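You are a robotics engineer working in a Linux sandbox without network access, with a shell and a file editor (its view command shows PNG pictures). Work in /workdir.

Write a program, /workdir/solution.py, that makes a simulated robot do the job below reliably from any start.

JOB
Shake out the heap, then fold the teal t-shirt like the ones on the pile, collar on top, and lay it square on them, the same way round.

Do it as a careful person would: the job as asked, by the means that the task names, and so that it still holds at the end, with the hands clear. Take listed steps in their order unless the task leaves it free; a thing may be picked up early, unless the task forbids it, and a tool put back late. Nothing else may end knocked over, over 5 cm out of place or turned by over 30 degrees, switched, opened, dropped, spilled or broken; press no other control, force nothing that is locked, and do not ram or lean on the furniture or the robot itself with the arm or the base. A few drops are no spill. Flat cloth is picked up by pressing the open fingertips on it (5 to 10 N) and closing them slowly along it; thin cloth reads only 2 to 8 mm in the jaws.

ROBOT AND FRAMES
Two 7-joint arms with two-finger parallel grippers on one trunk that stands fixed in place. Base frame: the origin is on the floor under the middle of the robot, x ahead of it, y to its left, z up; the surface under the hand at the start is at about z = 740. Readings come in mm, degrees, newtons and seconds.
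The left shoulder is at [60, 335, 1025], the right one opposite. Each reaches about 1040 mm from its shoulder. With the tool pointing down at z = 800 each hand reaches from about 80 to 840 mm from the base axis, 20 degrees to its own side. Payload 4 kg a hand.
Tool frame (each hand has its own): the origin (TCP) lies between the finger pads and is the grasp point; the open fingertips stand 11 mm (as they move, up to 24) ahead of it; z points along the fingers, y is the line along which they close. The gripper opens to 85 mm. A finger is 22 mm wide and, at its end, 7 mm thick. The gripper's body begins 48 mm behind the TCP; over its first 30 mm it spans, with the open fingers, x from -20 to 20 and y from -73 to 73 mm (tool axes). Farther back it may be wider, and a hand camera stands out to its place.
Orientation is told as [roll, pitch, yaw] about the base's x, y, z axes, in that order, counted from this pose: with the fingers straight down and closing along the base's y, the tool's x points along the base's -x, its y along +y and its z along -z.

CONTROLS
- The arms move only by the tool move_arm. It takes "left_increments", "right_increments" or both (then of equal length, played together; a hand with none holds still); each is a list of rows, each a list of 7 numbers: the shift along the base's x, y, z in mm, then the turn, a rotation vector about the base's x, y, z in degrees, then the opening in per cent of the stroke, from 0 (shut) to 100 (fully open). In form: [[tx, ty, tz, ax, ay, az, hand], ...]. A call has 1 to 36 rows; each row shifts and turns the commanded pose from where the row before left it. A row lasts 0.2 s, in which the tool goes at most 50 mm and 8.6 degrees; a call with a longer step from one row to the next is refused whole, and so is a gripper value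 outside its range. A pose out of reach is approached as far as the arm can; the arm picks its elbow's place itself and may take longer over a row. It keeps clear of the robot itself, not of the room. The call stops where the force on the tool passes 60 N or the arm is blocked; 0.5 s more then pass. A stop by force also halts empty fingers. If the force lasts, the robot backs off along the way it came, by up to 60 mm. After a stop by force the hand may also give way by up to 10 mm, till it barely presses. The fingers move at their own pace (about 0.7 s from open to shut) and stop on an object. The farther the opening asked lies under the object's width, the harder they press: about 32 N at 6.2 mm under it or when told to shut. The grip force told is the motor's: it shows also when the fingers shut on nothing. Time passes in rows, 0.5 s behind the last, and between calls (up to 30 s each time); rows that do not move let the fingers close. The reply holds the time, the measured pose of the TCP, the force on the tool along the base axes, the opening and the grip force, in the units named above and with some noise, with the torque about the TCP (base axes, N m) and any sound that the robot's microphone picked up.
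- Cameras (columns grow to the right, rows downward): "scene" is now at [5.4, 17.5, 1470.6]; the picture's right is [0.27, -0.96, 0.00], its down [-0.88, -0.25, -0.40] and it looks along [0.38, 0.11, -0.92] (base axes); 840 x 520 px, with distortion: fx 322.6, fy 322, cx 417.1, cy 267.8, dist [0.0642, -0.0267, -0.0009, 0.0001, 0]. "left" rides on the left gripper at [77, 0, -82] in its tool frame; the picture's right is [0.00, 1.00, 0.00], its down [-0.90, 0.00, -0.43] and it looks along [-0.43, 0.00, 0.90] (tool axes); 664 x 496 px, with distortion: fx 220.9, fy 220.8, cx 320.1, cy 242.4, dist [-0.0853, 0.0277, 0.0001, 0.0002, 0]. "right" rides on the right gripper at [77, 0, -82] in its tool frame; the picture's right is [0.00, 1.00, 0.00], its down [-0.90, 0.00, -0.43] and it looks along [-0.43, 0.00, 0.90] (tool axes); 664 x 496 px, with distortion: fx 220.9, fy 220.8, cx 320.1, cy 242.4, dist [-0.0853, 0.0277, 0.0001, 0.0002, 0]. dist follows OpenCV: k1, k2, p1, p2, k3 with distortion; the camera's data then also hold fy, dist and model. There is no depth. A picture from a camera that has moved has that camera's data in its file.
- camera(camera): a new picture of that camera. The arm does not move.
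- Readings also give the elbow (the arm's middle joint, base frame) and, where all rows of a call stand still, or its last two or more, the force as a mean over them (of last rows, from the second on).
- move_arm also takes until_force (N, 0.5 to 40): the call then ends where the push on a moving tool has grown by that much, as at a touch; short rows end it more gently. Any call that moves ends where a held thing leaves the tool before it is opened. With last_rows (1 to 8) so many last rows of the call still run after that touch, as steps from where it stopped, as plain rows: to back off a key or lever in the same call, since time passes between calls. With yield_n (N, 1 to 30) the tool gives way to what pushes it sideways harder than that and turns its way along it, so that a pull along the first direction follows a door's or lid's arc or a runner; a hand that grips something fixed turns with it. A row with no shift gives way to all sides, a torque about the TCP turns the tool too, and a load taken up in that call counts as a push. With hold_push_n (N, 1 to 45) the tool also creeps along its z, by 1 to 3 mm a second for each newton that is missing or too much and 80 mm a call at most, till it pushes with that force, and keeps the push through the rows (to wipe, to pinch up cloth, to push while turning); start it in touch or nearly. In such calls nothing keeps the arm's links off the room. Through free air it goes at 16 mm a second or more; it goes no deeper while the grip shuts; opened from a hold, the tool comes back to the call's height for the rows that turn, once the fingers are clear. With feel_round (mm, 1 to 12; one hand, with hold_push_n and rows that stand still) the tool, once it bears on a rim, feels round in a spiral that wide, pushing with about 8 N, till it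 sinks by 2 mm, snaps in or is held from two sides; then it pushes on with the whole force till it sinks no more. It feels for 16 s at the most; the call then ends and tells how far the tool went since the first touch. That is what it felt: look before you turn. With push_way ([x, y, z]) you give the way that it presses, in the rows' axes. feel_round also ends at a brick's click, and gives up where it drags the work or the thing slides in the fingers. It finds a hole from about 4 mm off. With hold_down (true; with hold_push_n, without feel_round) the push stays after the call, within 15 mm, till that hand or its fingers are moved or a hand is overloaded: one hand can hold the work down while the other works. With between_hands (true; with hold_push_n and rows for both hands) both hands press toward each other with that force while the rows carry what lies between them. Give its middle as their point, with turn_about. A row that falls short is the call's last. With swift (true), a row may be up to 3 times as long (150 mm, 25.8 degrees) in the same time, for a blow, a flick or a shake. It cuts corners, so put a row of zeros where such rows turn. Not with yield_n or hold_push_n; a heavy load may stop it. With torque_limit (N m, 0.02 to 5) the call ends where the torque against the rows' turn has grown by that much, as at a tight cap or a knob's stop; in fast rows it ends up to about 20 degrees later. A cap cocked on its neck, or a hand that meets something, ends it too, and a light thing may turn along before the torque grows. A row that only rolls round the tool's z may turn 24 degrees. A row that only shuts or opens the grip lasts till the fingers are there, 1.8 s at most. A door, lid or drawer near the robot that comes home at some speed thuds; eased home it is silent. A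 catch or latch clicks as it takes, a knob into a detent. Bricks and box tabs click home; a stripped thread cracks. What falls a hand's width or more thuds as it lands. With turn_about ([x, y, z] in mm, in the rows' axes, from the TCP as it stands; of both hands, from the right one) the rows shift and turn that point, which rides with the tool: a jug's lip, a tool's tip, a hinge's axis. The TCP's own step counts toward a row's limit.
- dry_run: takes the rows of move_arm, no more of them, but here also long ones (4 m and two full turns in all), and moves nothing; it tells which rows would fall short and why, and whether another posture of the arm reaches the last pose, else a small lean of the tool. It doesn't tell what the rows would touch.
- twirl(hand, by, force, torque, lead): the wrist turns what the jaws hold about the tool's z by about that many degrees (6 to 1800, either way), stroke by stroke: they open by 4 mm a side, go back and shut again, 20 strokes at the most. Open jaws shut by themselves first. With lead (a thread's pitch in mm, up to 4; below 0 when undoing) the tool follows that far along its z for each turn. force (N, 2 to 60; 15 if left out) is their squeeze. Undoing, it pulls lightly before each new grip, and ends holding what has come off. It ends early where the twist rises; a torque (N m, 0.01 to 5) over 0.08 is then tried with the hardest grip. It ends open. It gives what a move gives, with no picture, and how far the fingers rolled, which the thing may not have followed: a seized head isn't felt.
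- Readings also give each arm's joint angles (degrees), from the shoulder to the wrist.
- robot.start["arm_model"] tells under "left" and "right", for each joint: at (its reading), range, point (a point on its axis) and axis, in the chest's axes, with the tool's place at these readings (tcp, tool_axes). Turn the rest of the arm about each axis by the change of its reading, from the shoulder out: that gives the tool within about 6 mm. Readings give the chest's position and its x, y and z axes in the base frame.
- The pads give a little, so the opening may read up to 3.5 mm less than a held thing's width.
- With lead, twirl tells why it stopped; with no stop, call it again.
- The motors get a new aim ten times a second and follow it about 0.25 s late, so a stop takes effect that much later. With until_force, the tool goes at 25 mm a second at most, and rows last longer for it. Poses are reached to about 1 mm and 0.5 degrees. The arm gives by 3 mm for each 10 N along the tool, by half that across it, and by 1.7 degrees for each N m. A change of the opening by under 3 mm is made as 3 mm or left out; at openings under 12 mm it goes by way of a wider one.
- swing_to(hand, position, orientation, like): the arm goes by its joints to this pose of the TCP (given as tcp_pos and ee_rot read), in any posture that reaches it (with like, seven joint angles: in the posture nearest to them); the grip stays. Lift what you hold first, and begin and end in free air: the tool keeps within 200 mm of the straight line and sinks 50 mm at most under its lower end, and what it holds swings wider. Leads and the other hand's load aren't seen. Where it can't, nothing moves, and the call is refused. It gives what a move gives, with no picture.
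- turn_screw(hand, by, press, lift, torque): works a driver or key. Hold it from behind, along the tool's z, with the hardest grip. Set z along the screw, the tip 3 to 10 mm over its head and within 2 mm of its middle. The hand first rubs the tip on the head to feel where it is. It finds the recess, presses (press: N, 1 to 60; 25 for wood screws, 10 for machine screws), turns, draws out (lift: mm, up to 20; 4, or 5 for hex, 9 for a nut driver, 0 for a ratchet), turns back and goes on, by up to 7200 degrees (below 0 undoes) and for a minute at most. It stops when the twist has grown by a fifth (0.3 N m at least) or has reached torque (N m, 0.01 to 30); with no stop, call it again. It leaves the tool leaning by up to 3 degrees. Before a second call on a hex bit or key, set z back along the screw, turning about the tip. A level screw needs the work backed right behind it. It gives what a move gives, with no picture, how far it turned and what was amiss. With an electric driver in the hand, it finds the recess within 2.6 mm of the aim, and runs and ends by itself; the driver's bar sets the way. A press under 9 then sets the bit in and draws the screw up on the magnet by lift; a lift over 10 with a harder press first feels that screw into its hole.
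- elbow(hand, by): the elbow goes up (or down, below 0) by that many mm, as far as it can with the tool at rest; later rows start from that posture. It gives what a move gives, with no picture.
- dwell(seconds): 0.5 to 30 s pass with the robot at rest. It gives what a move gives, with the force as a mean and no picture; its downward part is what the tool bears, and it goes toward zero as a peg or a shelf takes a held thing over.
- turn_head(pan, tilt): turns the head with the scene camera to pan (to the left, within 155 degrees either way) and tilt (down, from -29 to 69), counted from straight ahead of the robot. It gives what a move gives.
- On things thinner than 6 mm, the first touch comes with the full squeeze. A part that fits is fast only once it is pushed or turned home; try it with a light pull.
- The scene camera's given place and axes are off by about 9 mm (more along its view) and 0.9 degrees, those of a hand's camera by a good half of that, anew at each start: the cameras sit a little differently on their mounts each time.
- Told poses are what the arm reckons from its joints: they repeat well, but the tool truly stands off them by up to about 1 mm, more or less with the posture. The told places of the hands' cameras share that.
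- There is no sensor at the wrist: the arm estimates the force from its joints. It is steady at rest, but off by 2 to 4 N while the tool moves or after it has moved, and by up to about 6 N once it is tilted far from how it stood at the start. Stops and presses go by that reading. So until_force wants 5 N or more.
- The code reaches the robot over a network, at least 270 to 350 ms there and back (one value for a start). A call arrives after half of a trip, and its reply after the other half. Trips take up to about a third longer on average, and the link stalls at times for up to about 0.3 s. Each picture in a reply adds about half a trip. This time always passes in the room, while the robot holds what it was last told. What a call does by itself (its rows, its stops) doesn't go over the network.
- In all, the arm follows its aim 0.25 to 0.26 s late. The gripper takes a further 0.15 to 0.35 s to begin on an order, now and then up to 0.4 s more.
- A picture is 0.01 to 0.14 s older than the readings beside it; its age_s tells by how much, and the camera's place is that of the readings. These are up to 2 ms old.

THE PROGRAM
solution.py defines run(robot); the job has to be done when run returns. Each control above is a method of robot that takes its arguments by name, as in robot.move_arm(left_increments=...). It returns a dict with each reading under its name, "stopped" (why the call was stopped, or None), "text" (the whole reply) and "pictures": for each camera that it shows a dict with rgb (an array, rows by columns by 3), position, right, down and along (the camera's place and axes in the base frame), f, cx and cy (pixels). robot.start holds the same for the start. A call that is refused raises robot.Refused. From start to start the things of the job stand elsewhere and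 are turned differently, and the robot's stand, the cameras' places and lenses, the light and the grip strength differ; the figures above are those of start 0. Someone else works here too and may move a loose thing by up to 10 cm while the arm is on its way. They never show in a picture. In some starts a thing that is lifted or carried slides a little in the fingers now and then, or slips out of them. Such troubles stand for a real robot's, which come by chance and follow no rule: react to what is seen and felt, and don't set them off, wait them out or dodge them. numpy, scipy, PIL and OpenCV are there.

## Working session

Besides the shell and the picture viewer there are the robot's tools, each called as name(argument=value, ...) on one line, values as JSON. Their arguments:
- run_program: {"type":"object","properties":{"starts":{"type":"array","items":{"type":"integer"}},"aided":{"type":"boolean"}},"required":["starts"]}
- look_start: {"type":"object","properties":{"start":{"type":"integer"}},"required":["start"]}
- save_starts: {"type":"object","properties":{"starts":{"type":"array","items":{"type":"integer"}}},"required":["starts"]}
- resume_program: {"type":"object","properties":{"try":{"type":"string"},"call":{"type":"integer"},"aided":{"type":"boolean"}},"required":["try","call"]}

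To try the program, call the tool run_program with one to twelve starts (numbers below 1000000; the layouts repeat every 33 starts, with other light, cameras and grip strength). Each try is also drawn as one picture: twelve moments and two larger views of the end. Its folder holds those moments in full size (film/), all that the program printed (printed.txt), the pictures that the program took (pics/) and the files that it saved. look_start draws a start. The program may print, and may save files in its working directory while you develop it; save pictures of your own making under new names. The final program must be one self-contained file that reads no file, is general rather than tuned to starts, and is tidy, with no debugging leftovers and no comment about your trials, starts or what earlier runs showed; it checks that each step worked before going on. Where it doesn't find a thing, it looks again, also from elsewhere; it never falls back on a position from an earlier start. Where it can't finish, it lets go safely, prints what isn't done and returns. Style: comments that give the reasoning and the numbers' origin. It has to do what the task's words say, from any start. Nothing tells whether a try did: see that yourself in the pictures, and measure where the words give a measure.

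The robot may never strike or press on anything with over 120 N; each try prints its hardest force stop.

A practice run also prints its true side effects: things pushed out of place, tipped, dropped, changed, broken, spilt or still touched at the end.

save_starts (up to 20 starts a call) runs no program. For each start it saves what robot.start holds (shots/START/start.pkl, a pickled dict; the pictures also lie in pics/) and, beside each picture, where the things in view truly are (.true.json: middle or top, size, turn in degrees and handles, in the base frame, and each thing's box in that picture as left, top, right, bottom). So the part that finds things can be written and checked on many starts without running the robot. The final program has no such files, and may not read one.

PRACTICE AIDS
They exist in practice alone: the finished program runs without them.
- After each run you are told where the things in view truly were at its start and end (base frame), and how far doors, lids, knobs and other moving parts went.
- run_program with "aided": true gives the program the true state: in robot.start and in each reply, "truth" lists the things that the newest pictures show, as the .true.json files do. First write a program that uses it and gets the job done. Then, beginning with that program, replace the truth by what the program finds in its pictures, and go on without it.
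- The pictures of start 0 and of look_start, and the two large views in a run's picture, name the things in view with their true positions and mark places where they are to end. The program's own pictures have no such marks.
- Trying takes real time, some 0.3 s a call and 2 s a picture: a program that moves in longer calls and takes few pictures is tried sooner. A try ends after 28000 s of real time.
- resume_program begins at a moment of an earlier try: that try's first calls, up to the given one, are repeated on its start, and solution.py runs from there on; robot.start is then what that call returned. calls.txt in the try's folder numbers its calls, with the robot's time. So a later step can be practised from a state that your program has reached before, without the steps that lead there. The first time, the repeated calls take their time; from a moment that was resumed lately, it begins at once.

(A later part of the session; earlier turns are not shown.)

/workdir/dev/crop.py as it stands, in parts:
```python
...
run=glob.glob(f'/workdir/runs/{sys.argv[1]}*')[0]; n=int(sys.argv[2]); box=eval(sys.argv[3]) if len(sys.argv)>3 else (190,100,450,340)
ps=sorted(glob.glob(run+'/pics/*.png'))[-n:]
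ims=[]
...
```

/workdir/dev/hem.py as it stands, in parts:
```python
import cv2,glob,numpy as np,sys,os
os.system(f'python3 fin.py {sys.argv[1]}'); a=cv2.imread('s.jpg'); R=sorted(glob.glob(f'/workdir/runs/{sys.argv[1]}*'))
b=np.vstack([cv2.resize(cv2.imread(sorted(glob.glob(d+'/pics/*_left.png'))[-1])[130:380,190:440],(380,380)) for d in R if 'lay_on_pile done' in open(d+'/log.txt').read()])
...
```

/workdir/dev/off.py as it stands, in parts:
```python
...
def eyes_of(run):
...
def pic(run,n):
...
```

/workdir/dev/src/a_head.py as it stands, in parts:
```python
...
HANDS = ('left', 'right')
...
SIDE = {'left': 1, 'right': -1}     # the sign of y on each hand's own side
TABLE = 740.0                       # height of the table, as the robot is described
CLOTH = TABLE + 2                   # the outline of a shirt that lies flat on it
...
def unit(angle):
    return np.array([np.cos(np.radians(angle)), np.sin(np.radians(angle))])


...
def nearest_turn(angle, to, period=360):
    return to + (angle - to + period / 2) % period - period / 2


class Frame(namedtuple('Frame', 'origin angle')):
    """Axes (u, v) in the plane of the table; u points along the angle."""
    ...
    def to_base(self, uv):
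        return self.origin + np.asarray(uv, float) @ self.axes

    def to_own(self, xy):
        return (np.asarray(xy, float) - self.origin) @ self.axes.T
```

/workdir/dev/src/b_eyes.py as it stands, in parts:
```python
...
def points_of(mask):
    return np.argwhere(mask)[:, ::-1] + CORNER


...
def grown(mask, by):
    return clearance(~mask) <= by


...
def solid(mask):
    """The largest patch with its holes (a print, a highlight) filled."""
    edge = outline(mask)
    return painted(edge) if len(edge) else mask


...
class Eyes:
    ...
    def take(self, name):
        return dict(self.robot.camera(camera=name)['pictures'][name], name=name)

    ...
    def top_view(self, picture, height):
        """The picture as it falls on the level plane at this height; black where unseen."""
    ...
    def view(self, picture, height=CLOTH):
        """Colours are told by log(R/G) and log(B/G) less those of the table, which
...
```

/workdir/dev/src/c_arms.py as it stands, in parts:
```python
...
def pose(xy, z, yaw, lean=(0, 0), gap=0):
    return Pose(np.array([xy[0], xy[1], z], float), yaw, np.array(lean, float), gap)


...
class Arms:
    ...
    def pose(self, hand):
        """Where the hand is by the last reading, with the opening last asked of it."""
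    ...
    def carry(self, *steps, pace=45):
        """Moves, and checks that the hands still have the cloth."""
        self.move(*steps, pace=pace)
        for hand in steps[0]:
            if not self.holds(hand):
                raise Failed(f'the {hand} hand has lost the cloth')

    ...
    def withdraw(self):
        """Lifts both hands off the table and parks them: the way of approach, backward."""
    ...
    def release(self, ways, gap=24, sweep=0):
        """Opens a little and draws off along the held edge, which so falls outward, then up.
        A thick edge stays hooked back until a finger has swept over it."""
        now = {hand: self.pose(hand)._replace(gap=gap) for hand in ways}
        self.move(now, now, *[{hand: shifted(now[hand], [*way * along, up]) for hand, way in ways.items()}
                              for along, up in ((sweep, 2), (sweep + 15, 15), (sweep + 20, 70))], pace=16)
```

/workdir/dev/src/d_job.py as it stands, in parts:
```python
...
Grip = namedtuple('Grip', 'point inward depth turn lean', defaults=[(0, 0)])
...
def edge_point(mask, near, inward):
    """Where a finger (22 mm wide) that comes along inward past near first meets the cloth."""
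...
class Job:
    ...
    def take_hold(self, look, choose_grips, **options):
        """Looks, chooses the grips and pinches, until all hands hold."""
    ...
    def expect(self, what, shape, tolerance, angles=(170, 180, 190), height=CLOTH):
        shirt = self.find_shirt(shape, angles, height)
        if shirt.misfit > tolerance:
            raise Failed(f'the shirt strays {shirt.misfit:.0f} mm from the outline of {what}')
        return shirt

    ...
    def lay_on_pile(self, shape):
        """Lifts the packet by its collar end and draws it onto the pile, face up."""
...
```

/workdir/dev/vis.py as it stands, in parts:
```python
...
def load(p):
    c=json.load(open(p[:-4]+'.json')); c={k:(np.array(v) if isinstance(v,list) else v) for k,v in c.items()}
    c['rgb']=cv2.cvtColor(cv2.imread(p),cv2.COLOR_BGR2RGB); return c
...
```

```bash
cd /workdir/dev; cat src/d_job.py
```

```text
# ------------------------------------------------------------------ the job

# point: on the cloth's edge.  inward: the way onto the cloth.  depth: how far on it the
# inner finger stands.  turn: about the size of the hand's yaw.
Grip = namedtuple('Grip', 'point inward depth turn lean', defaults=[(0, 0)])
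Table = namedtuple('Table', 'front back left right')
Pile = namedtuple('Pile', 'frame top width mask')
Shirt = namedtuple('Shirt', 'frame misfit mask face_up')


def edge_point(mask, near, inward):
    """Where a finger (22 mm wide) that comes along inward past near first meets the cloth."""
    line = Frame(np.asarray(near, float), heading(inward))
    along, across = np.meshgrid(np.arange(-45, 46), np.arange(-10, 11), indexing='ij')
    met = mask[cells(line.to_base(np.stack([along, across], axis=-1)))].mean(axis=1) > 0.3
    if met[0] or not met.any():
        raise Failed(f'there is no edge of the shirt near {np.round(near)}')
    return line.to_base([met.argmax() - 45, 0])


def corner_point(shirt, near, toward):
    """The outline's outermost point toward a direction, about near; all in the shirt's axes."""
    edge = shirt.frame.to_own(outline(shirt.mask))
    edge = edge[np.linalg.norm(edge - near, axis=1) < 45]
    if not len(edge):
        raise Failed('a corner of the shirt is not where its outline says')
    reach = edge @ toward
    return edge[reach > reach.max() - 2].mean(axis=0)


def folded_outline(low=-np.inf, high=np.inf, hem=0):
    """The shirt's outline once all beyond these v and before this u is folded in."""
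    return np.clip(dense(OPEN_SHIRT), [hem, low], [np.inf, high])


class Job:
    def __init__(self, robot):
        self.robot, self.arms, self.eyes = robot, Arms(robot), Eyes(robot)
        self.table = self.pile = self.seen = None

    # -------------------------------------------------------------- looking

    def survey(self):
        """Calibrates the cameras and finds the table and the pile."""
        self.robot.turn_head(pan=0, tilt=52)
        self.arms.park()
        for hand in HANDS:
            self.arms.take_posture(hand, ELBOW_UP)
        for _ in range(3):
            pictures = []
            for turn in (180, 270, 90):
                self.arms.park(turn)
                pictures += [self.eyes.take(hand) for hand in HANDS]
            scene = self.eyes.take('scene')
            if self.eyes.view(scene).teal.sum() < 5000:
                raise Failed('the teal t-shirt is not on the table')
            # Outlines agree within a millimetre unless the shirt was moved in between.
            if self.eyes.calibrate(scene, pictures) < 2.5:
                break
        self.find_pile()
        self.find_table(scene)

    def find_table(self, scene):
        view = self.eyes.view(scene, TABLE)
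        top = view.bare | solid(view.teal)
        middle = self.pile.frame.origin[1]
        xs, ys = np.arange(CELLS[1]) + CORNER[0], np.arange(CELLS[0]) + CORNER[1]
        # Dark wood stands behind the table and left of it.
        back = xs[np.flatnonzero(top[np.abs(ys) < 300].mean(axis=0) > 0.6)[-1]]
        deep = (xs > back - 500) & (xs < back - 50)
        left = ys[np.flatnonzero((top[:, deep].mean(axis=1) < 0.4) & (ys > 0))[0]]
        # The front is the last step up in brightness, coming from the robot.
        rise = ndimage.gaussian_filter1d(
            np.median(view.light[(ys > middle) & (ys < left)], axis=0), 3, order=1)[xs < back - 550]
        front = xs[np.flatnonzero(rise > min(0.025, 0.5 * rise.max()))[-1]] - 4
        # The wall on the right has the table's colour, but a dark seam lies between them.
        light = np.median(view.light[:, (xs > front) & (xs < back)], axis=1)
        seam = ndimage.gaussian_filter1d(light, 12) - ndimage.gaussian_filter1d(light, 2)
        beside = (ys < middle - 125) & (ys > middle - 300) & (ys > CORNER[1] + 30)
        self.table = Table(front, back, left, ys[beside][seam[beside].argmax()])

    def find_pile(self):
        """Finds the top shirt from afar, then from above; the two lines of sight give its height."""
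        height = TABLE + 35
        scene = self.eyes.take('scene')
        far = solid(self.eyes.view(scene, height).pink)
        if far.sum() < 10000:
            raise Failed('the pile is not on the table')
        # The camera then stands nearly over the pile, the fingers out of its view.
        self.arms.move({'right': pose(points_of(far).mean(axis=0) + [-30, 30], TABLE + 250, -180, gap=AJAR)})
        above = self.eyes.take('right')
        self.arms.park()
        middles, slopes = [], []
        for picture in (scene, above):
            middles.append(points_of(solid(self.eyes.view(picture, height).pink)).mean(axis=0))
            sight = np.array([*middles[-1], height]) - self.eyes.camera(picture).position
            slopes.append(sight[:2] / sight[2])
        height -= (middles[0] - middles[1]) @ (slopes[0] - slopes[1]) / np.sum((slopes[0] - slopes[1]) ** 2)
        mask = solid(self.eyes.view(above, height).pink)
        frame, misfit = fit_outline(mask, FOLDED_SHIRT, range(0, 360, 30))
        if misfit > 25:
            raise Failed('what is pink on the table does not look like a folded shirt')
        across = frame.to_own(points_of(mask))[:, 1]
        # The outline is that of the shirt's rounded sides, 8 mm under its top.
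        self.pile = Pile(frame, height + 8, np.ptp(np.percentile(across, [2, 98])) / 0.96, mask)

    def find_shirt(self, shape, angles, height=CLOTH):
        self.seen = self.eyes.look('scene', height)
        self.seen_height = height
        mask = solid(self.seen.teal)
        if mask.sum() < 5000:
            raise Failed('the teal t-shirt is not in sight')
        frame, misfit = fit_outline(mask, shape, angles)
        # Only the front has a print, a hole of 35 square cm in the teal.
        return Shirt(frame, misfit, mask, (mask & ~self.seen.teal).sum() > 1000)

    def undisturbed(self):
        """Whether shirt and pile lie as last seen.  The arms hide parts of them, but a thing
        that was moved shows outside its old outline."""
        now = self.eyes.look('scene', self.seen_height)
        return all((new & ~grown(old, 7)).sum() < 150
                   for new, old in ((now.teal, self.seen.teal), (solid(now.pink), self.seen.pink)))

    # -------------------------------------------------------------- gripping

    def pinch(self, grips, force=7, thickness=0, margin=14):
        """Takes hold of the cloth's edge, the outer finger beginning margin before it.

        Returns whether all hands hold; if not, they are open again above the cloth.
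        """
        span, down = max(grip.depth for grip in grips.values()) + margin, {}
        for hand, grip in grips.items():
            yaw = nearest_turn(heading(grip.inward) - 90, SIDE[hand] * grip.turn, 180)
            down[hand] = pose(grip.point + grip.inward * (grip.depth - span / 2),
                              TABLE + 7 + thickness, yaw, grip.lean, span)
        if not self.set_down(down, force):
            return False
        self.arms.sweep_shut({hand: grip.inward for hand, grip in grips.items()}, force)
        if all(map(self.arms.holds, grips)):
            return True
        self.arms.release({hand: -grip.inward for hand, grip in grips.items()})
        return False

    def set_down(self, targets, force):
        """Presses the fingertips on the cloth; returns False if it was moved meanwhile."""
        self.arms.approach(targets)
        if not self.undisturbed():
            return False
        self.arms.move(targets)
        self.arms.press(targets, force)
        return self.undisturbed()

    def take_hold(self, look, choose_grips, **options):
        """Looks, chooses the grips and pinches, until all hands hold."""
        for _ in range(4):
            shirt = look()
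            grips = choose_grips(shirt)
            if self.pinch(grips, **options):
                return shirt, grips
            print('The shirt was moved or the fingers missed it; looking again.')
            self.arms.withdraw()
        raise Failed('the fingers do not get hold of the shirt')

    def expect(self, what, shape, tolerance, angles=(170, 180, 190), height=CLOTH):
        shirt = self.find_shirt(shape, angles, height)
        if shirt.misfit > tolerance:
            raise Failed(f'the shirt strays {shirt.misfit:.0f} mm from the outline of {what}')
        return shirt

    # -------------------------------------------------------------- the steps

    def shake_out(self):
        """Lifts the shirt by the shoulders, shakes it and lays it face down, collar near."""
        slope = 28      # of the shoulders' edge in the shirt's outline

        def shoulders(shirt):
            grips = {}
            for hand in HANDS:
                side = SIDE[hand] * np.sign(unit(shirt.frame.angle)[0])
                inward = -unit(shirt.frame.angle + side * slope)
                near = shirt.frame.to_base(np.multiply(SHOULDER, [1, side]))
                grips[hand] = Grip(edge_point(shirt.mask, near, inward), inward, 24, 90)
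            return grips

        self.arms.park(90)
        self.take_hold(lambda: self.expect('an open shirt', OPEN_SHIRT, 40, range(0, 360, 20)), shoulders)
        held = {hand: self.arms.pose(hand) for hand in HANDS}
        half = np.linalg.norm(held['left'].tips - held['right'].tips) / 2
        # As near the middle as leaves room for a finger between the sleeve and the pile,
        # and for a hand between the other sleeve and the cabinet.
        span = SLEEVE_TIP[1]
        middle = min(max(0, points_of(self.pile.mask)[:, 1].max() + span + 40), self.table.left - span - 80)

        def at(from_wall, height, lean=0):
            # 4 mm wider on each side takes the sag out of the cloth between the hands.
            return {hand: pose((self.table.back - from_wall, middle + SIDE[hand] * (half + 4)),
                               TABLE + height, SIDE[hand] * (90 - slope), (lean, 0)) for hand in HANDS}

        self.arms.carry({hand: shifted(now, [0, 0, 40]) for hand, now in held.items()}, pace=21)
        # It hangs 365 mm below the fingers.  They point ahead, or the wrists would be out of reach.
        self.arms.carry(at(255, 440, 30), *[at(225, 410, 30), at(255, 440, 30)] * 2)
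        # The hem touches down before the wall.  From there the hands stay so far from it that
        # the cloth is just taut and draws the hem along by some 6 cm, which smooths it.
        self.arms.carry(at(62, 395, 42), at(62, 372, 42), at(112, 340, 36), at(175, 300, 28),
                        at(274, 240, 15), pace=30)
        self.arms.carry(at(337, 180, 8), at(402, 110), at(450, 40), at(470, 10), pace=28)
        self.arms.release({hand: np.array([-0.3, 0]) for hand in HANDS})
        self.arms.withdraw()

    def smooth(self):
        """The part above the grips flops over while the shirt hangs and lands with a pleat behind
        it.  One hand holds the hem down while the other draws that pleat out at the neck; then
        both stroke the shoulders toward the robot and a little apart."""
        self.arms.park(180)
        for _ in range(5):
            shirt = self.expect('the shirt face down', OPEN_SHIRT, 45)
            way = unit(shirt.frame.angle)
            hem = edge_point(shirt.mask, shirt.frame.origin, way)
            neck = edge_point(shirt.mask, shirt.frame.to_base(NECK) - 10 * way, -way)
            slack = NECK[0] - (neck - hem) @ way
            print('slack', round(slack))
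            if slack > 7:
                targets = {'left': pose(hem + 70 * way, TABLE + 6, 180, (12, 0), 66),
                           'right': pose(neck - 30 * way, TABLE + 6, -180, gap=66)}
                # The knit gives a little; stretched much further it rises in wrinkles lengthwise.
                shifts = {'left': 0 * way, 'right': (slack + 6) * way}
            else:
                shoulders = {hand: shirt.frame.to_base([420, -SIDE[hand] * 115]) for hand in HANDS}
                targets = {hand: pose(edge_point(shirt.mask, near, -way) - 34 * way,
                                      TABLE + 8, SIDE[hand] * 180, gap=50)
                           for hand, near in shoulders.items()}
                # This also brings the hem to where both hands reach it with upright fingers.
                travel = max(15, hem[0] - (self.table.back - 142))
                shifts = {hand: travel * way + (0, SIDE[hand] * 5) for hand in HANDS}
            stroked = self.set_down(targets, 6)
            if stroked:
                self.arms.stroke(shifts, 6)
                self.arms.lift_off(HANDS)
            self.arms.withdraw()
            if stroked and slack <= 7:
                return
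        raise Failed('the shirt does not lie smooth')

    def fold_side(self, far, shape):
        """Folds one side in: the hand of that side takes the hem's corner, the other the sleeve."""
        near = OTHER[far]
        side = -SIDE[far]       # with the collar near, v runs to the robot's right

        def look():
            # The near arm crosses under the far one, whose elbow makes room for it.
            self.arms.park(180)
            self.arms.take_posture(far, ELBOW_OUT)
            return self.expect('the shirt face down', shape, 30)

        def ends(shirt):
            inward = unit(shirt.frame.angle - side * 90)
            hem = corner_point(shirt, np.multiply(HEM_CORNER, [1, side]), [-1, side])
            tip = corner_point(shirt, np.multiply(SLEEVE_TIP, [1, side]), [0, side])
            # The whole width of the finger is to be on the cloth; the sleeve's tip is pointed.
            return {far: Grip(edge_point(shirt.mask, shirt.frame.to_base(hem + [18, 0]), inward),
                              inward, 22, 180, (15, 0)),
                    near: Grip(shirt.frame.to_base(tip), inward, 30, 180)}

        shirt, grips = self.take_hold(look, ends)
        # The bend takes up cloth, and more so where the sleeve's seam runs through it.
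        crease = {far: self.pile.width / 2 + 4, near: self.pile.width / 2 + 13}
        held = {hand: self.arms.pose(hand) for hand in grips}

        def swung(angle):
            """On an ellipse, so that the flap stays slack and does not lift the rest.  The fingers
            tip toward the crease, as the flap hangs from them."""
            step = {}
            for hand, now in held.items():
                radius = side * shirt.frame.to_own(now.tips[:2])[1] - crease[hand]
                (cosine, sine), inward = unit(angle), grips[hand].inward
                step[hand] = pose(now.tips[:2] + inward * radius * (1 - cosine),
                                  TABLE + 7 + 11 * angle / 180 + 0.75 * radius * sine, now.yaw,
                                  grips[hand].lean - inward * min(angle / 3, 25 if hand == near else 15))
            return step

        self.arms.carry(*map(swung, range(15, 91, 15)))
        self.arms.carry(*map(swung, range(105, 181, 15)))
        self.arms.release({hand: grip.inward for hand, grip in grips.items()})
        self.arms.withdraw()

    def fold_hem(self, shape):
        """Folds the hem up to just short of the neck."""
        def hem(shirt):
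            inward = unit(shirt.frame.angle)
            # The hands stand as near each other as their bodies allow, leaning apart.
            return {hand: Grip(edge_point(shirt.mask, shirt.frame.to_base([0, -SIDE[hand] * 56]), inward),
                               inward, 38, 270, 6 * SIDE[hand] * unit(shirt.frame.angle + 90) + 8 * inward)
                    for hand in HANDS}

        self.arms.park(270)
        shirt, grips = self.take_hold(lambda: self.expect('a strip', shape, 25, height=CLOTH + 4), hem,
                                      force=9, thickness=3, margin=16)
        way = unit(shirt.frame.angle)
        neck = edge_point(shirt.mask, shirt.frame.to_base(NECK), -way)
        held = {hand: self.arms.pose(hand) for hand in HANDS}
        # The hem lands 26 mm past the fingers.  It is to lie 18 mm short of the neck, since
        # turning the packet over moves it on by as much.
        length = (neck - (held['left'].tips + held['right'].tips)[:2] / 2) @ way - 38 - 20

        def swung(part):
            gone = part * length
            height = min(1.2 * gone, 0.34 * length, length - gone)
            return {hand: pose(now.tips[:2] + way * gone, TABLE + 7 + 14 * part + height, now.yaw, grips[hand].lean)
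                    for hand, now in held.items()}

        self.arms.carry(*map(swung, (0.05, 0.285, 0.5)), pace=30)
        self.arms.carry(*map(swung, (0.66, 1)), pace=30)
        self.eyes.take('left')
        self.arms.release({hand: way for hand in HANDS}, sweep=45)
        self.arms.withdraw()

    def lay_on_pile(self, shape):
        """Lifts the packet by its collar end and draws it onto the pile, face up."""
        def collar_end(shirt):
            inward = -unit(shirt.frame.angle)
            edges = {hand: edge_point(shirt.mask, shirt.frame.to_base([443, -SIDE[hand] * 65]), inward)
                     for hand in HANDS}
            middle = (edges['left'] + edges['right']) / 2
            # Leaning ahead keeps the outer finger on the table while the inner one is on the packet.
            return {hand: Grip(edge + inward * ((middle - edge) @ inward), inward, 48, 270, 9 * inward)
                    for hand, edge in edges.items()}

        shirt, grips = self.take_hold(lambda: self.expect('a packet', shape, 25, height=CLOTH + 8), collar_end,
                                      force=9, margin=18)
        held = {hand: self.arms.pose(hand).tips[:2] for hand in HANDS}
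        start = Frame((held['left'] + held['right']) / 2, nearest_turn(shirt.frame.angle + 180, 0))
        half = np.linalg.norm(held['left'] - held['right']) / 2
        along = start.to_own(points_of(shirt.mask))[:, 0]
        hanging, length = np.percentile(along, 99), np.ptp(along)

        def at(frame, u, z, leans=None):
            return {hand: pose(frame.to_base([u, SIDE[hand] * half]), z, frame.angle + SIDE[hand] * 270,
                               leans[hand] if leans else (0, 0)) for hand in HANDS}

        self.arms.carry(at(start, 10, TABLE + 40), at(start, 45, TABLE + 85), pace=30)
        self.arms.carry(at(start, 135, TABLE + 190), at(start, 175, TABLE + 280), pace=30)
        pile, top = self.pile.frame, self.pile.top
        # Turned over, the packet is 10 mm shorter; its fold touches down 20 mm early and is drawn home.
        fold = -(length - 10) / 2
        first, last = fold - 9, fold + hanging + 4
        # The right hand's camera stands out by 92 mm, 90 mm up: it leans away from the wall.
        room = min(at(pile, u, top)['right'].tips[1] for u in (first, last + 20)) - self.table.right - 15
        aside = next((a for a in range(40) if unit(a) @ [92, -90] <= room), 40)
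        leans = {'right': (0, -aside), 'left': (0, -aside)}
        leans['left'] = self.arms.within_reach('left', at(pile, last + 20, top + 20, leans)['left']).lean

        def lay(part, height):
            return at(pile, first + part * (last - first), top + height, leans)

        self.arms.carry(lay(0, hanging + 50), lay(0, hanging + 14), pace=35)
        self.arms.carry(lay(0.1, hanging - 16), lay(0.525, 0.6 * hanging), pace=20)
        self.arms.carry(lay(0.875, 48), lay(1, 20), pace=20)
        self.eyes.take('right')
        self.arms.release({hand: unit(pile.angle) for hand in HANDS}, gap=30, sweep=50)
        self.eyes.take('right')
        self.arms.withdraw()

    def steps(self):
        half = self.pile.width / 2
        return [self.shake_out, self.smooth,
                lambda: self.fold_side('left', OPEN_SHIRT),
                lambda: self.fold_side('right', folded_outline(low=-half)),
                lambda: self.fold_hem(folded_outline(-half, half)),
                lambda: self.lay_on_pile(folded_outline(-half, half, 220))]


def run(robot):
    job = Job(robot)
    try:
        job.survey()
        for step in job.steps():
            step()
    except (Failed, robot.Refused) as why:
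        print('Not done:', why)
```

```bash
cd /workdir/dev; cat build.py; cat wrap.py; cat fin.py; cat seq.py; cat gaps.sh; ls /workdir; ls /workdir/runs 2>/dev/null | tail -20
```

```text
"""build.py final | build.py [from=RUN call=N] [first=K] [last=K] [script=FILE]"""
import sys,glob,pickle
src=''.join(open(p).read() for p in sorted(glob.glob('/workdir/dev/src/*.py')))
if sys.argv[1:]!=['final']:
    A=dict(a.split('=') for a in sys.argv[1:]); C={k:int(A[k]) for k in('first','last','call') if k in A}
    if 'from' in A: C['state']=pickle.load(open(glob.glob(f"/workdir/runs/{A['from']}*/**/state.pkl",recursive=True)[0],'rb'))
    if 'script' in A: C['script']=open(A['script']).read()
    src+=f'\nCFG={C!r}\n'+open('/workdir/dev/wrap.py').read()
open('/workdir/solution.py','w').write(src); compile(src,'s','exec')


# ======================================================= practice wrapper
import time as _time, pickle as _pickle, traceback as _tb, sys as _sys
_LOG=open('log.txt','w'); _T0=_time.time()
def log(*a): print(*a,file=_LOG,flush=True)
def _r(x,n=0): 
    x=np.round(np.array(x,float),n); return (x if n else x.astype(int)).tolist()
class Spy:
    def __init__(s,robot): s._r=robot; s.start=robot.start; s.Refused=robot.Refused; s.truth=None; s.n=CFG.get('call',0); s.minel=0
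    def __getattr__(s,name):
        f=getattr(s._r,name)
        def call(**kw):
            fr=_sys._getframe(1); st=[]
            while fr and len(st)<5:
                if fr.f_code.co_name not in('play','<lambda>','<listcomp>','<dictcomp>','wrapped'): st.append(fr.f_code.co_name)
                fr=fr.f_back
            l=f(**kw); s.n+=1+(name=='elbow')*0
            if l.get('truth'): s.truth={t['name']:t for t in l['truth']}
            head=f"#{s.n} {l.get('clock',0):.0f}s {_time.time()-_T0:.0f}r {name} {'<'.join(st[:3])} {kw.get('camera','')} {l.get('stopped') or ''}"
            if name=='camera':
                t=(s.truth or {}).get('teal t-shirt') if l.get('truth') else None
                log(head,*([[_r(c) for c in t['own_corners']],'neck',_r(t['neck']),'c',_r(t['centre']),'top',t['top_z'],'open',t['lies_open']] if t else []))
            else:
                log(head,*[f"\n    {h[0]} p{_r(l[h+'_tcp_pos'])} r{_r(l[h+'_ee_rot'])} f{_r(l[h+'_force'])} gap{l[h+'_finger_gap']} gf{l[h+'_grasp_force']:.0f} j{_r(l[h+'_joint angles'])} el{_r(l[h+'_elbow'])}" for h in HANDS if name!='move_arm' or h+'_increments' in kw])
                s.minel=min(s.minel,l['right_elbow'][1]) if s.n>8 else 0
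            return l
        return call
def _hook(cls,name,after):
    f=getattr(cls,name)
    def wrapped(self,*a,**k):
        r=f(self,*a,**k); after(self,r,*a); return r
    setattr(cls,name,wrapped)
def _both(*a): print(*a); log(*a)
_hook(Job,'find_shirt',lambda j,r,*a:log(f'   shirt {_r(r.frame.origin)} {r.frame.angle:.1f} misfit {r.misfit:.0f} area {r.mask.sum()} up {r.face_up}'))
_hook(Eyes,'calibrate',lambda e,r,*a:log(f'   calib {r:.2f}',{k:_r(v,1) for k,v in e.error.items()}))
def _state(j,*a):
    p=j.pile; t=(j.robot.truth or {}).get('folded pink t-shirt')
    _both(f'pile {_r(p.frame.origin)} a{p.frame.angle:.1f} top{p.top:.0f} w{p.width:.0f} table {_r(j.table)}', f"true {_r(t['centre'])} {t['yaw']+90}" if t else '')
    _pickle.dump(dict(error={k:v.tolist() for k,v in j.eyes.error.items()},tint={k:list(map(float,v)) for k,v in j.eyes.tint.items()},table=list(map(float,j.table)),
        pile=[p.frame.origin.tolist(),float(p.frame.angle),float(p.top),float(p.width)]),open('state.pkl','wb'))
_hook(Job,'survey',_state)
for _n in('shake_out','smooth','fold_side','fold_hem','lay_on_pile'):
    _hook(Job,_n,lambda j,r,*a,_n=_n:_both(f'== {_n} done at call {j.robot.n}, {j.arms.last["clock"]:.0f}s, {_time.time()-_T0:.0f}r'))
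def _final(j):
    j.arms.park(180); C=j.pile.frame.origin
    j.arms.move({'right':pose(C+[-30,30],TABLE+270,-180,gap=AJAR)}); j.eyes.take('right'); j.arms.park(); j.eyes.take('scene')
def run(robot):
    spy=Spy(robot); j=Job(spy)
    try:
        if 'state' in CFG:
            S=CFG['state']; j.eyes.error={k:np.array(v) for k,v in S['error'].items()}; j.eyes.tint=S['tint']; j.table=Table(*S['table'])
            F=Frame(np.array(S['pile'][0]),S['pile'][1]); j.pile=Pile(F,*S['pile'][2:],painted(F.to_base(FOLDED_SHIRT))); _state(j)
        else: j.survey()
        if 'script' in CFG: exec(CFG['script'],dict(globals(),j=j))
        else:
            for step in j.steps()[CFG.get('first',0):CFG.get('last',9)]: step()
            if CFG.get('last',9)>5: _final(j)
    except (Failed,robot.Refused) as why:
        _both('Not done:',why); log(_tb.format_exc()); j.eyes.take('scene')
    print('right elbow min y',spy.minel)
"""fin.py RUNGLOB : per run: strip, packet (top views) and the end from the right camera and the scene camera"""
exec(open('/workdir/dev/off.py').read())
import re
rows=[]
for d in sorted(sum([glob.glob(f'/workdir/runs/{a}*') for a in sys.argv[1:]],[])):
    run=os.path.basename(d); E,S=eyes_of(run); T=open(d+'/log.txt').read()
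    if 'lay_on_pile done' not in T: continue
    cams=[l for l in T.split('\n') if re.match(r'#\d+ .* camera .* scene',l)]
    fs=sorted(glob.glob(d+'/pics/*_scene.png'))[-len(cams):]; num=lambda l:int(l.split()[0][1:])
    r=[]
    for step,w,h in(('fold_side',300,480),('fold_hem',300,300)):
        m=re.findall(step+r' done at call (\d+)',T); L=[f for l,f in zip(cams,fs) if 'find_shirt' in l and num(l)>(int(m[-1]) if m else 0)]
        if step=='fold_side' and 'fold_hem done' not in T: continue
        c=pic(run,os.path.basename(L[0])[:3]); k=solid(E.view(c,750).teal); s=h/380
        im,mp=patch(E.top_view(c,750),Frame(points_of(k).mean(0),0),-h/2,h/2,-w/2,w/2,s); r.append(cv2.resize(im,(int(w/s),380)))
    F=Frame(np.array(S['pile'][0]),S['pile'][1]); last=lambda n:pic(run,os.path.basename(sorted(glob.glob(f'{d}/pics/*_{n}.png'))[-1])[:3])
    im,mp=patch(E.top_view(last('right'),798),F,-160,160,-150,150,320/380); cv2.polylines(im,[mp(FOLDED_SHIRT)],True,(0,0,255),1); r.append(cv2.resize(im,(356,380)))
    im,mp=patch(E.top_view(last('scene'),785),F,-170,170,-160,160,340/380); r.append(cv2.resize(im,(358,380)))
    im=(255*(np.hstack(r)/255.)**.75).astype('u1'); cv2.putText(im,run,(5,20),0,.6,(0,0,255),2); rows.append(im)
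W=max(r.shape[1] for r in rows); cv2.imwrite('/workdir/dev/s.jpg',np.vstack([np.pad(r,((0,0),(0,W-r.shape[1]),(0,0))) for r in rows]),[1,88])
"""seq.py RUN [from] [count] : top views of the pictures that find_shirt took"""
exec(open('/workdir/dev/off.py').read())
import re
ims=[];W,H=(450,400);s=1.3
for a in sys.argv[1:]:
    run,*sel=a.split(':'); d=rdir(run); E,S=eyes_of(run)
    cams=[l for l in open(d+'/log.txt') if re.match(r'#\d+ .* camera .* scene',l)]
    fs=sorted(glob.glob(d+'/pics/*_scene.png'))
    # scene pictures also come with turn_head and the start: align from the end
    fs=fs[-len(cams):]
    L=[(l.split()[0],f) for l,f in zip(cams,fs) if 'find_shirt' in l]
    if sel: L=[L[int(k)] for k in sel[0].split(',')] if ',' in sel[0] or len(sel)==1 else L[int(sel[0]):int(sel[1])]
    for n,f in L:
        c=pic(run,os.path.basename(f)[:3]); k=solid(E.view(c).teal); y=points_of(k)[:,1].mean()
        top=E.top_view(c,744); im,mp=patch(top,Frame(np.array([480,round(y)]),0),-H*s/2,H*s/2,-W*s/2,W*s/2,s)
        g=np.median(top[k][:,1]); im=np.clip((im[:H,:W].astype('f4')*(130/g)-130)*1.6+130,0,255).astype('u1')
        for x in range(300,800,100): cv2.putText(im,str(x),(0,int(mp([[x-480,0]])[0,1])+4),0,.4,(0,0,255))
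        cv2.putText(im,f'{run} {n}',(35,H-8),0,.5,(0,0,0),2); ims.append(cv2.resize(im,(W,H)))
n=3 if len(ims) in(3,5,6,9) else min(4,len(ims))
while len(ims)%n: ims.append(ims[0]*0)
cv2.imwrite('/workdir/dev/s.jpg',np.vstack([np.hstack(ims[i:i+n]) for i in range(0,len(ims),n)]),[1,88])
cd /workdir/runs; for r in $1*; do echo -n "$r "; grep -A2 'sweep_shut<pinch\|carry<' $r/log.txt | grep '^    [lr]\|sweep' | awk '/sweep/{printf "\n  ";next}{sub("gap","",$11); printf "%s%s ", $1, $11} END {print ""}'; grep 'misfit' $r/log.txt | awk '{printf "%s ", $6} END {print ""}'; done
dev
pics
runs
shots
solution.py
start0
029_start4
030_start1
030_start30
030_start4
031_start1
031_start30
031_start4
032_start30
033_start1
034_start0
034_start1
034_start25
034_start30
035_start30
036_start30
037_start30
038_start1
038_start18
038_start3
038_start4
```

```bash
cd /workdir/dev; cat off.py; grep -n '^#' ../runs/038_start3/log.txt | sed -n '50,75p' | cut -c1-170; ls ../runs/038_start3/pics | tail -30
```

```text
import pickle,json,glob,time,sys,os
exec(''.join(open(p).read() for p in sorted(glob.glob('/workdir/dev/src/*.py'))))
if os.path.exists('/workdir/dev/s.jpg'): os.remove('/workdir/dev/s.jpg')
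def rdir(run): return f'/workdir/runs/{run}' if os.path.isdir(f'/workdir/runs/{run}') else sorted(glob.glob(f'/workdir/runs/{run}*'))[0]
def eyes_of(run):
    S=pickle.load(open(rdir(run)+'/state.pkl','rb')); E=Eyes(None); E.error={k:np.array(v) for k,v in S['error'].items()}; E.tint=S['tint']; return E,S
def pic(run,n):
    p=glob.glob(f'{rdir(run)}/pics/{int(n):03d}_*.png')[0]; c=json.load(open(p[:-4]+'.json')); c['rgb']=cv2.cvtColor(cv2.imread(p),cv2.COLOR_BGR2RGB); c['name']=p[:-4].split('_')[-1]; return c
def patch(top,frame,u0,u1,v0,v1,s=1.):
    """top view resampled in a frame: u up, v left; returns BGR image and a mapper"""
    U,V=np.meshgrid(np.arange(u1,u0,-s),np.arange(v1,v0,-s),indexing='ij'); P=frame.to_base(np.stack([U,V],-1))-CORNER
    im=cv2.remap(top,P[...,0].astype('f4'),P[...,1].astype('f4'),cv2.INTER_CUBIC)
    return np.ascontiguousarray(np.clip(im[...,::-1],0,255).astype('u1')),(lambda uv:np.round(np.c_[(v1-np.array(uv)[:,1])/s,(u1-np.array(uv)[:,0])/s]).astype(np.int32))
126:#50 101s 279r move_arm move<withdraw<shake_out   
129:#51 103s 280r move_arm move<park<withdraw   
132:#52 104s 281r elbow raise_elbows<park<withdraw   
135:#53 106s 283r elbow raise_elbows<park<withdraw   
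139:#54 106s 283r move_arm move<park<smooth   
142:#55 110s 287r move_arm move<park<smooth   
145:#56 111s 288r elbow raise_elbows<park<smooth   
148:#57 112s 289r elbow raise_elbows<park<smooth   
151:#58 0s 292r camera take<look<find_shirt scene  [[709, 163, 742], [709, -162, 742], [370, -247, 750], [372, 248, 748]] neck [286, 0, 742] c [480, 0, 743] top 757.0 ope
153:#59 116s 295r move_arm move<approach<set_down   
156:#60 118s 297r move_arm move<approach<set_down   
159:#61 0s 299r camera take<look<undisturbed scene  [[709, 163, 742], [709, -162, 742], [370, -247, 750], [372, 248, 748]] neck [286, 0, 742] c [480, 0, 743] top 757.0 op
160:#62 120s 300r move_arm move<withdraw<smooth   
163:#63 122s 301r move_arm move<withdraw<smooth   
166:#64 125s 303r move_arm move<park<withdraw   
169:#65 126s 304r elbow raise_elbows<park<withdraw   
172:#66 127s 305r elbow raise_elbows<park<withdraw   
175:#67 0s 307r camera take<look<find_shirt scene  [[709, 163, 742], [709, -162, 742], [370, -247, 750], [372, 248, 748]] neck [286, 0, 742] c [480, 0, 743] top 757.0 ope
177:#68 131s 309r move_arm move<approach<set_down   
180:#69 132s 311r move_arm move<approach<set_down   
183:#70 0s 312r camera take<look<undisturbed scene  [[709, 163, 742], [709, -162, 742], [370, -247, 750], [372, 248, 748]] neck [286, 0, 742] c [480, 0, 743] top 757.0 op
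184:#71 134s 314r move_arm move<withdraw<smooth   
187:#72 136s 315r move_arm move<withdraw<smooth   
190:#73 138s 318r move_arm move<park<withdraw   
193:#74 139s 319r elbow raise_elbows<park<withdraw   
196:#75 141s 319r elbow raise_elbows<park<withdraw   
034_right.json
034_right.png
044_scene.json
044_scene.png
047_scene.json
047_scene.png
050_scene.json
050_scene.png
071_scene.json
071_scene.png
074_scene.json
074_scene.png
081_scene.json
081_scene.png
084_scene.json
084_scene.png
091_scene.json
091_scene.png
094_scene.json
094_scene.png
101_scene.json
101_scene.png
104_scene.json
104_scene.png
111_scene.json
111_scene.png
114_scene.json
114_scene.png
120_scene.json
120_scene.png
```

```bash
cd /workdir/dev; cat > t3.py <<'E'
exec(open('/workdir/dev/off.py').read())
run='038_start3';E,S=eyes_of(run)
a,b=pic(run,71),pic(run,74)
A,B=E.view(a),E.view(b)
for n,new,old in(('teal',B.teal,A.teal),('pink',solid(B.pink),A.pink)):
    d=new&~grown(old,7); print(n,d.sum(),points_of(d).mean(0) if d.any() else '')
def show(V,p):
    im=np.clip(E.top_view(p,CLOTH),0,255).astype('u1')[...,::-1].copy()
    for m,c in((V.teal,(0,0,0)),(V.pink,(255,0,0))):
        cs,_=cv2.findContours(m.astype('u1'),cv2.RETR_LIST,1); cv2.drawContours(im,cs,-1,c,2)
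    return cv2.resize(im.transpose(1,0,2)[::-1,::-1],None,fx=.6,fy=.6)
cv2.imwrite('s.jpg',np.vstack([show(A,a),show(B,b)]))
E
python3 t3.py
```

```text
teal 0 
pink 460 [ 372.5826087  -327.20434783]
```

View /workdir/dev/s.jpg

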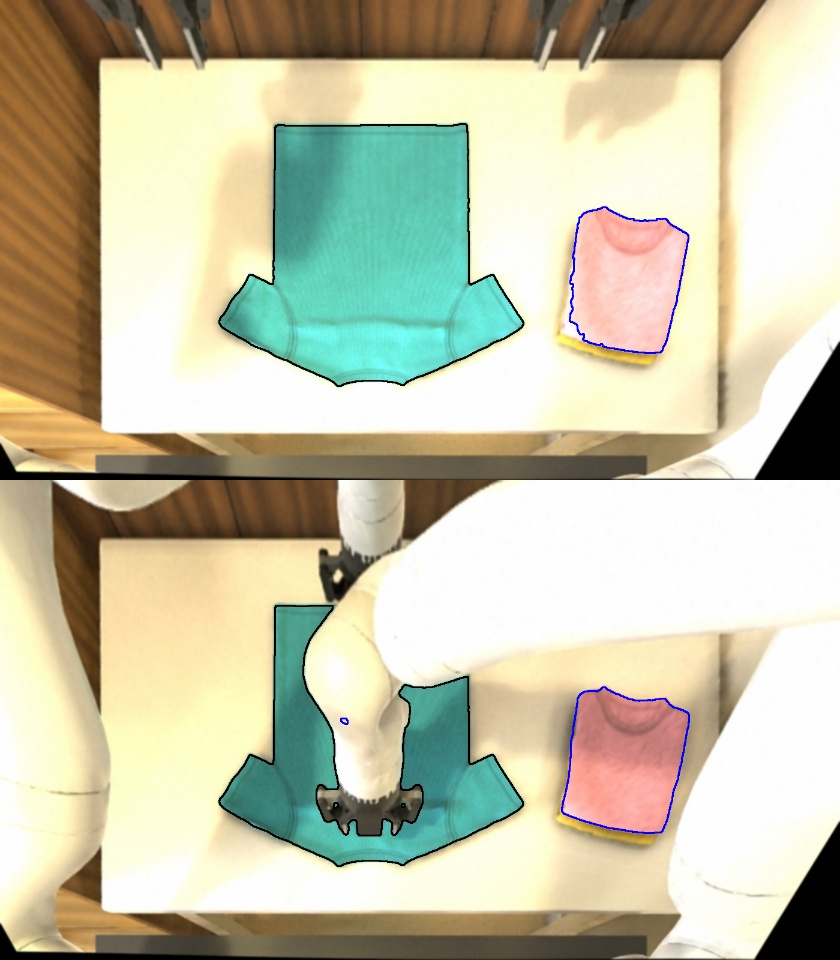

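```bash
cd /workdir/dev; python3 fin.py 036_start30 038_start1 038_start4; ls ../runs/038_start4; grep 'camera' ../runs/038_start4/log.txt | tail -2; python3 - <<'E'
import json,glob
f=sorted(glob.glob('/workdir/shots/4/pics/*scene.true.json'))[0]
print(json.dumps(json.load(open(f)))[:2500])
E
```

```text
calls.txt
film
film.png
log.txt
pics
printed.txt
solution.py
state.pkl
#168 0s 932r camera take<_final<run right  [[566, -485, 800], [564, -540, 790], [444, -489, 796], [479, -567, 795]] neck [568, -512, 787] c [464, -521, 795] top 820.0 open 0.25
#172 0s 937r camera take<_final<run scene  [[566, -485, 800], [564, -540, 790], [444, -489, 796], [479, -567, 795]] neck [568, -512, 787] c [464, -521, 795] top 820.0 open 0.25
{"time_s": 0.0, "things": [{"name": "teal t-shirt", "centre": [450.0, -67.0, 742.0], "corners": [[572.0, -316.0, 743.0], [557.0, 189.0, 743.0], [214.0, 93.0, 742.0], [224.0, -240.0, 742.0]], "top_z": 748.0, "own_corners": [[214.0, 93.0, 742.0], [224.0, -240.0, 742.0], [572.0, -316.0, 743.0], [557.0, 189.0, 743.0]], "lies_open": 1.0, "neck": [653.0, -61.0, 742.0], "box": [280, 163, 542, 390]}, {"name": "folded pink t-shirt", "centre": [474.0, -519.0, 771.0], "size": [189.0, 229.0, 21.0], "yaw": -82.0, "tilt": 0, "foot_top_z": [761.0, 782.0], "box": [590, 159, 728, 264]}, {"name": "folded yellow t-shirt", "centre": [476.0, -522.0, 750.0], "size": [189.0, 229.0, 21.0], "yaw": -85.0, "tilt": 0, "foot_top_z": [738.0, 762.0], "box": [591, 186, 724, 270]}]}
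```

View /workdir/dev/s.jpg

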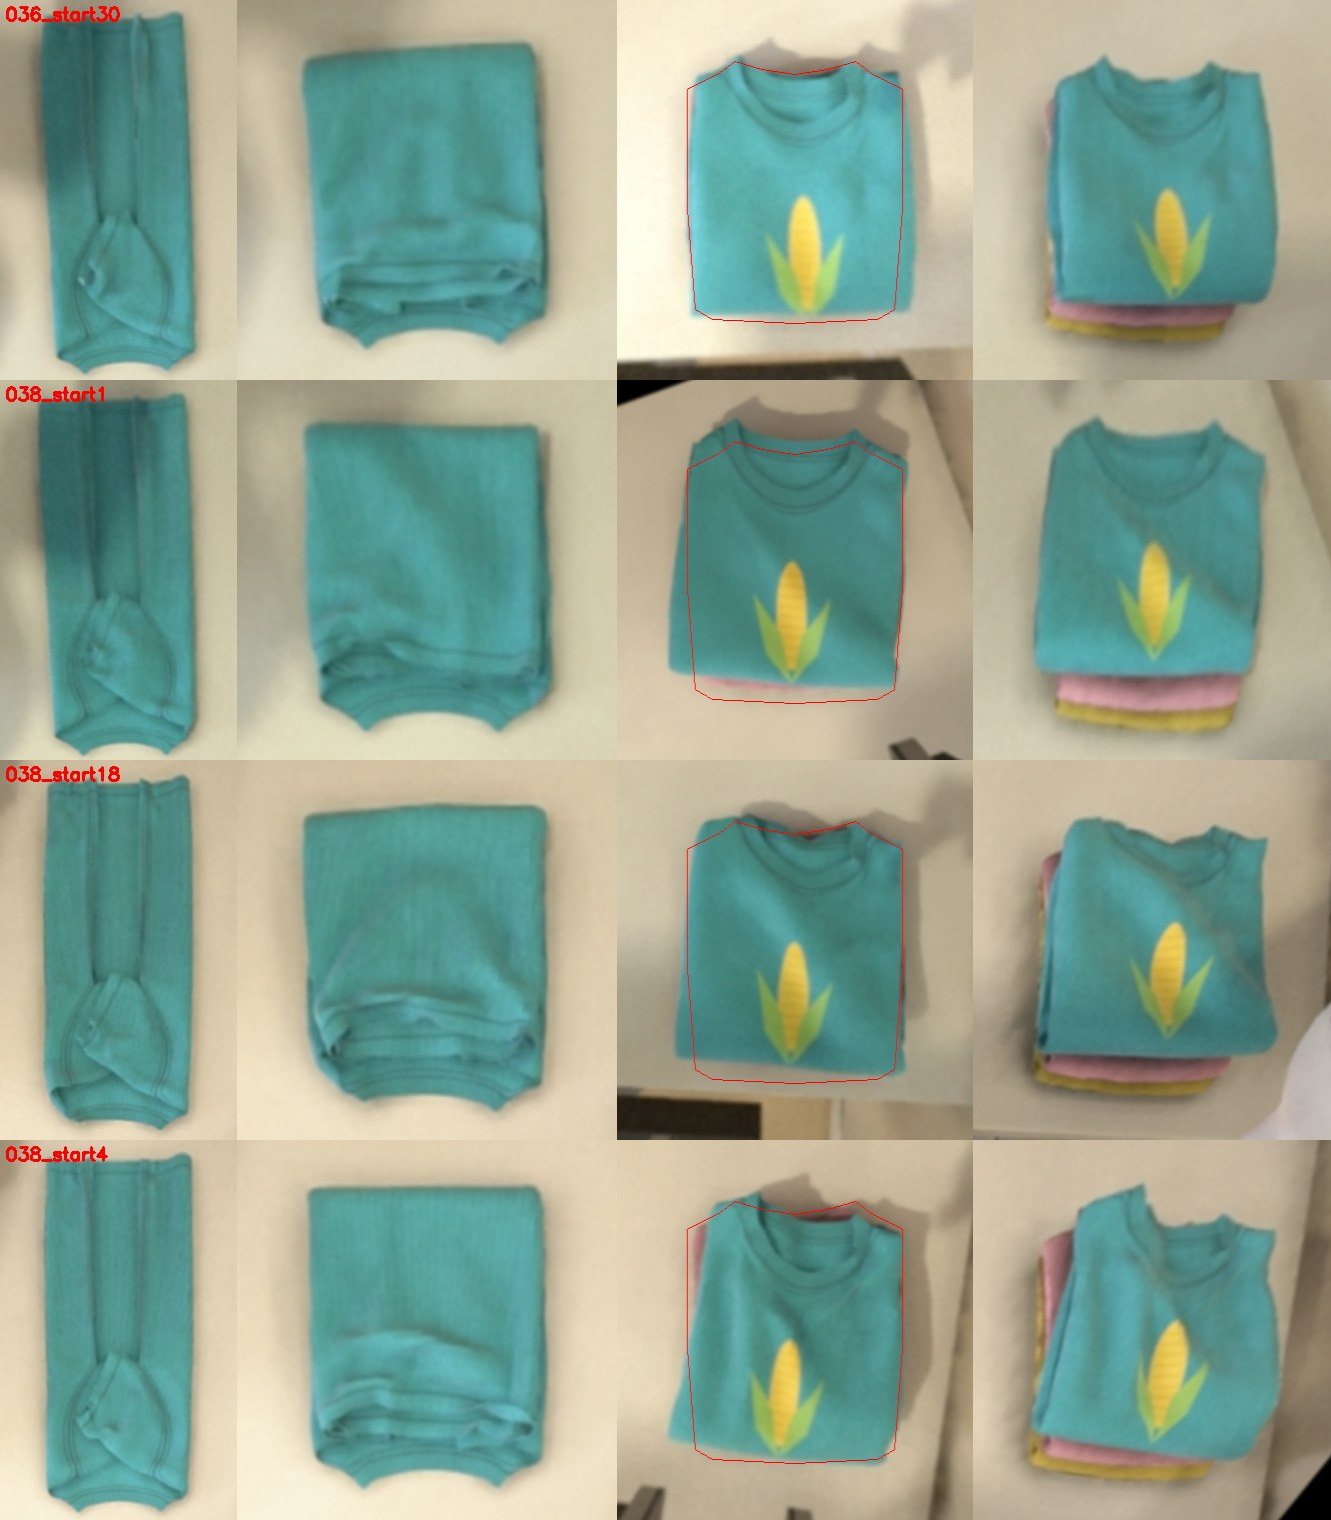

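```bash
cd /workdir/dev; mkdir -p old; cp -r src old/v038; python3 - <<'E'
p='src/d_job.py'; s=open(p).read()
a=s.index('    def lay_on_pile'); b=s.index('    def steps')
s=s[:a]+'''    def lay_on_pile(self, shape):
        """Lifts the packet by its fold and draws it onto the pile toward the robot, face up."""
        def fold_end(shirt):
            inward = unit(shirt.frame.angle)
            edges = {hand: edge_point(shirt.mask, shirt.frame.to_base([220, -SIDE[hand] * 62]), inward)
                     for hand in HANDS}
            middle = (edges['left'] + edges['right']) / 2
            # Leaning ahead keeps the outer finger on the table while the inner one is on the packet.
            return {hand: Grip(edge + inward * ((middle - edge) @ inward), inward, 34, 270, 5 * inward)
                    for hand, edge in edges.items()}

        shirt, grips = self.take_hold(lambda: self.expect('a packet', shape, 25, height=CLOTH + 8), fold_end,
                                      force=9, margin=18)
        held = {hand: self.arms.pose(hand).tips[:2] for hand in HANDS}
        start = Frame((held['left'] + held['right']) / 2, nearest_turn(shirt.frame.angle + 180, 0))
        half = np.linalg.norm(held['left'] - held['right']) / 2
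        along = start.to_own(points_of(shirt.mask))[:, 0]
        hanging, length = -along.min(), np.ptp(along)
        print('hanging', hanging, length)

        def at(frame, u, z, leans=None):
            return {hand: pose(frame.to_base([u, SIDE[hand] * half]), z, frame.angle + SIDE[hand] * 270,
                               leans[hand] if leans else (0, 0)) for hand in HANDS}

        self.arms.carry(at(start, -5, TABLE + 40), at(start, -25, TABLE + 100), pace=30)
        self.arms.carry(at(start, -70, TABLE + 190), at(start, -70, TABLE + 290), pace=30)
        self.eyes.take('scene')
        pile, top = self.pile.frame, self.pile.top
        collar = length / 2
        first, last = collar + 12, collar - hanging
        # The right hand's camera stands out by 92 mm, 90 mm up: it leans away from the wall.
        room = min(at(pile, u, top)['right'].tips[1] for u in (first, last - 50)) - self.table.right - 15
        aside = next((a for a in range(40) if unit(a) @ [92, -90] <= room), 40)
        leans = {'right': (0, -aside), 'left': (0, -aside)}

        def lay(part, height):
            return at(pile, first + part * (last - first), top + height, leans)

        self.arms.carry(lay(-0.05, hanging + 50), lay(-0.05, hanging + 20), pace=35)
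        self.eyes.take('scene')
        self.arms.carry(lay(0.1, hanging - 16), lay(0.525, 0.6 * hanging), pace=20)
        self.eyes.take('scene')
        self.arms.carry(lay(0.875, 48), lay(1, 20), pace=20)
        self.eyes.take('right')
        self.arms.release({hand: -unit(pile.angle) for hand in HANDS}, gap=36, sweep=30)
        self.eyes.take('right')
        self.arms.withdraw()

'''+s[b:]
open(p,'w').write(s)
E
python3 build.py from=038_start4 call=140 first=5
```

```text
(no output)
```

resume_program(try="038_start4", call=140, aided=true)

```text
start 4: the program ran to its end; ended at 320 s after 35 calls; force stops 0; side effects: none; picture: runs/039_start4/film.png
truly, at the start (base frame, mm): teal t-shirt middle [450.0, -67.0, 742.0], its own corners (two of the hem, then the upper outer ends) [[214.0, 93.0, 742.0], [224.0, -240.0, 742.0], [572.0, -316.0, 743.0], [557.0, 189.0, 743.0]], the middle of its top edge [653.0, -61.0, 742.0], 100% lying open; folded pink t-shirt middle [474.0, -519.0, 771.0], turned -82.0 degrees; folded yellow t-shirt middle [476.0, -522.0, 750.0], turned -85.0 degrees
truly, at the end (base frame, mm): teal t-shirt middle [467.0, -527.0, 795.0], its own corners (two of the hem, then the upper outer ends) [[535.0, -462.0, 787.0], [555.0, -593.0, 783.0], [522.0, -488.0, 784.0], [525.0, -554.0, 796.0]], the middle of its top edge [588.0, -505.0, 782.0], 30% lying open; folded pink t-shirt middle [474.0, -519.0, 771.0], turned -82.0 degrees
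pile [473, -520] a8.3 top778 w179 table [200, 826, 355, -690] 
hanging 203.0281886957156 234.75211659275317
== lay_on_pile done at call 165, 304s, 623r
right elbow min y -401.9
```

```bash
cd /workdir/dev; ls ../runs/039_start4/pics | grep png | tail -14; cat > raw.py <<'E'
"""raw.py RUN N [cols] : the last N pictures of a run, uncropped"""
import sys,glob,cv2,numpy as np
d=sorted(glob.glob(f'/workdir/runs/{sys.argv[1]}*'))[0]; fs=sorted(glob.glob(d+'/pics/*.png'))
fs=fs[-int(sys.argv[2]):] if ',' not in sys.argv[2] else [fs[int(k)] for k in sys.argv[2].split(',') if k]; n=int(sys.argv[3]) if len(sys.argv)>3 else 3
ims=[]
for f in fs:
    im=cv2.imread(f)
    if 'scene' in f: im=im[90:450,340:820]
    im=cv2.resize(im,(480,360)); im=(255*(im/255.)**.75).astype('u1'); cv2.putText(im,f[-13:-4],(5,20),0,.6,(0,0,255),2); ims.append(im)
while len(ims)%n: ims.append(ims[0]*0)
cv2.imwrite('/workdir/dev/s.jpg',np.vstack([np.hstack(ims[i:i+n]) for i in range(0,len(ims),n)]),[1,85])
E
python3 raw.py 039 9
```

```text
172_scene.png
175_scene.png
179_scene.png
183_scene.png
185_scene.png
187_scene.png
189_right.png
191_right.png
203_right.png
208_scene.png
```

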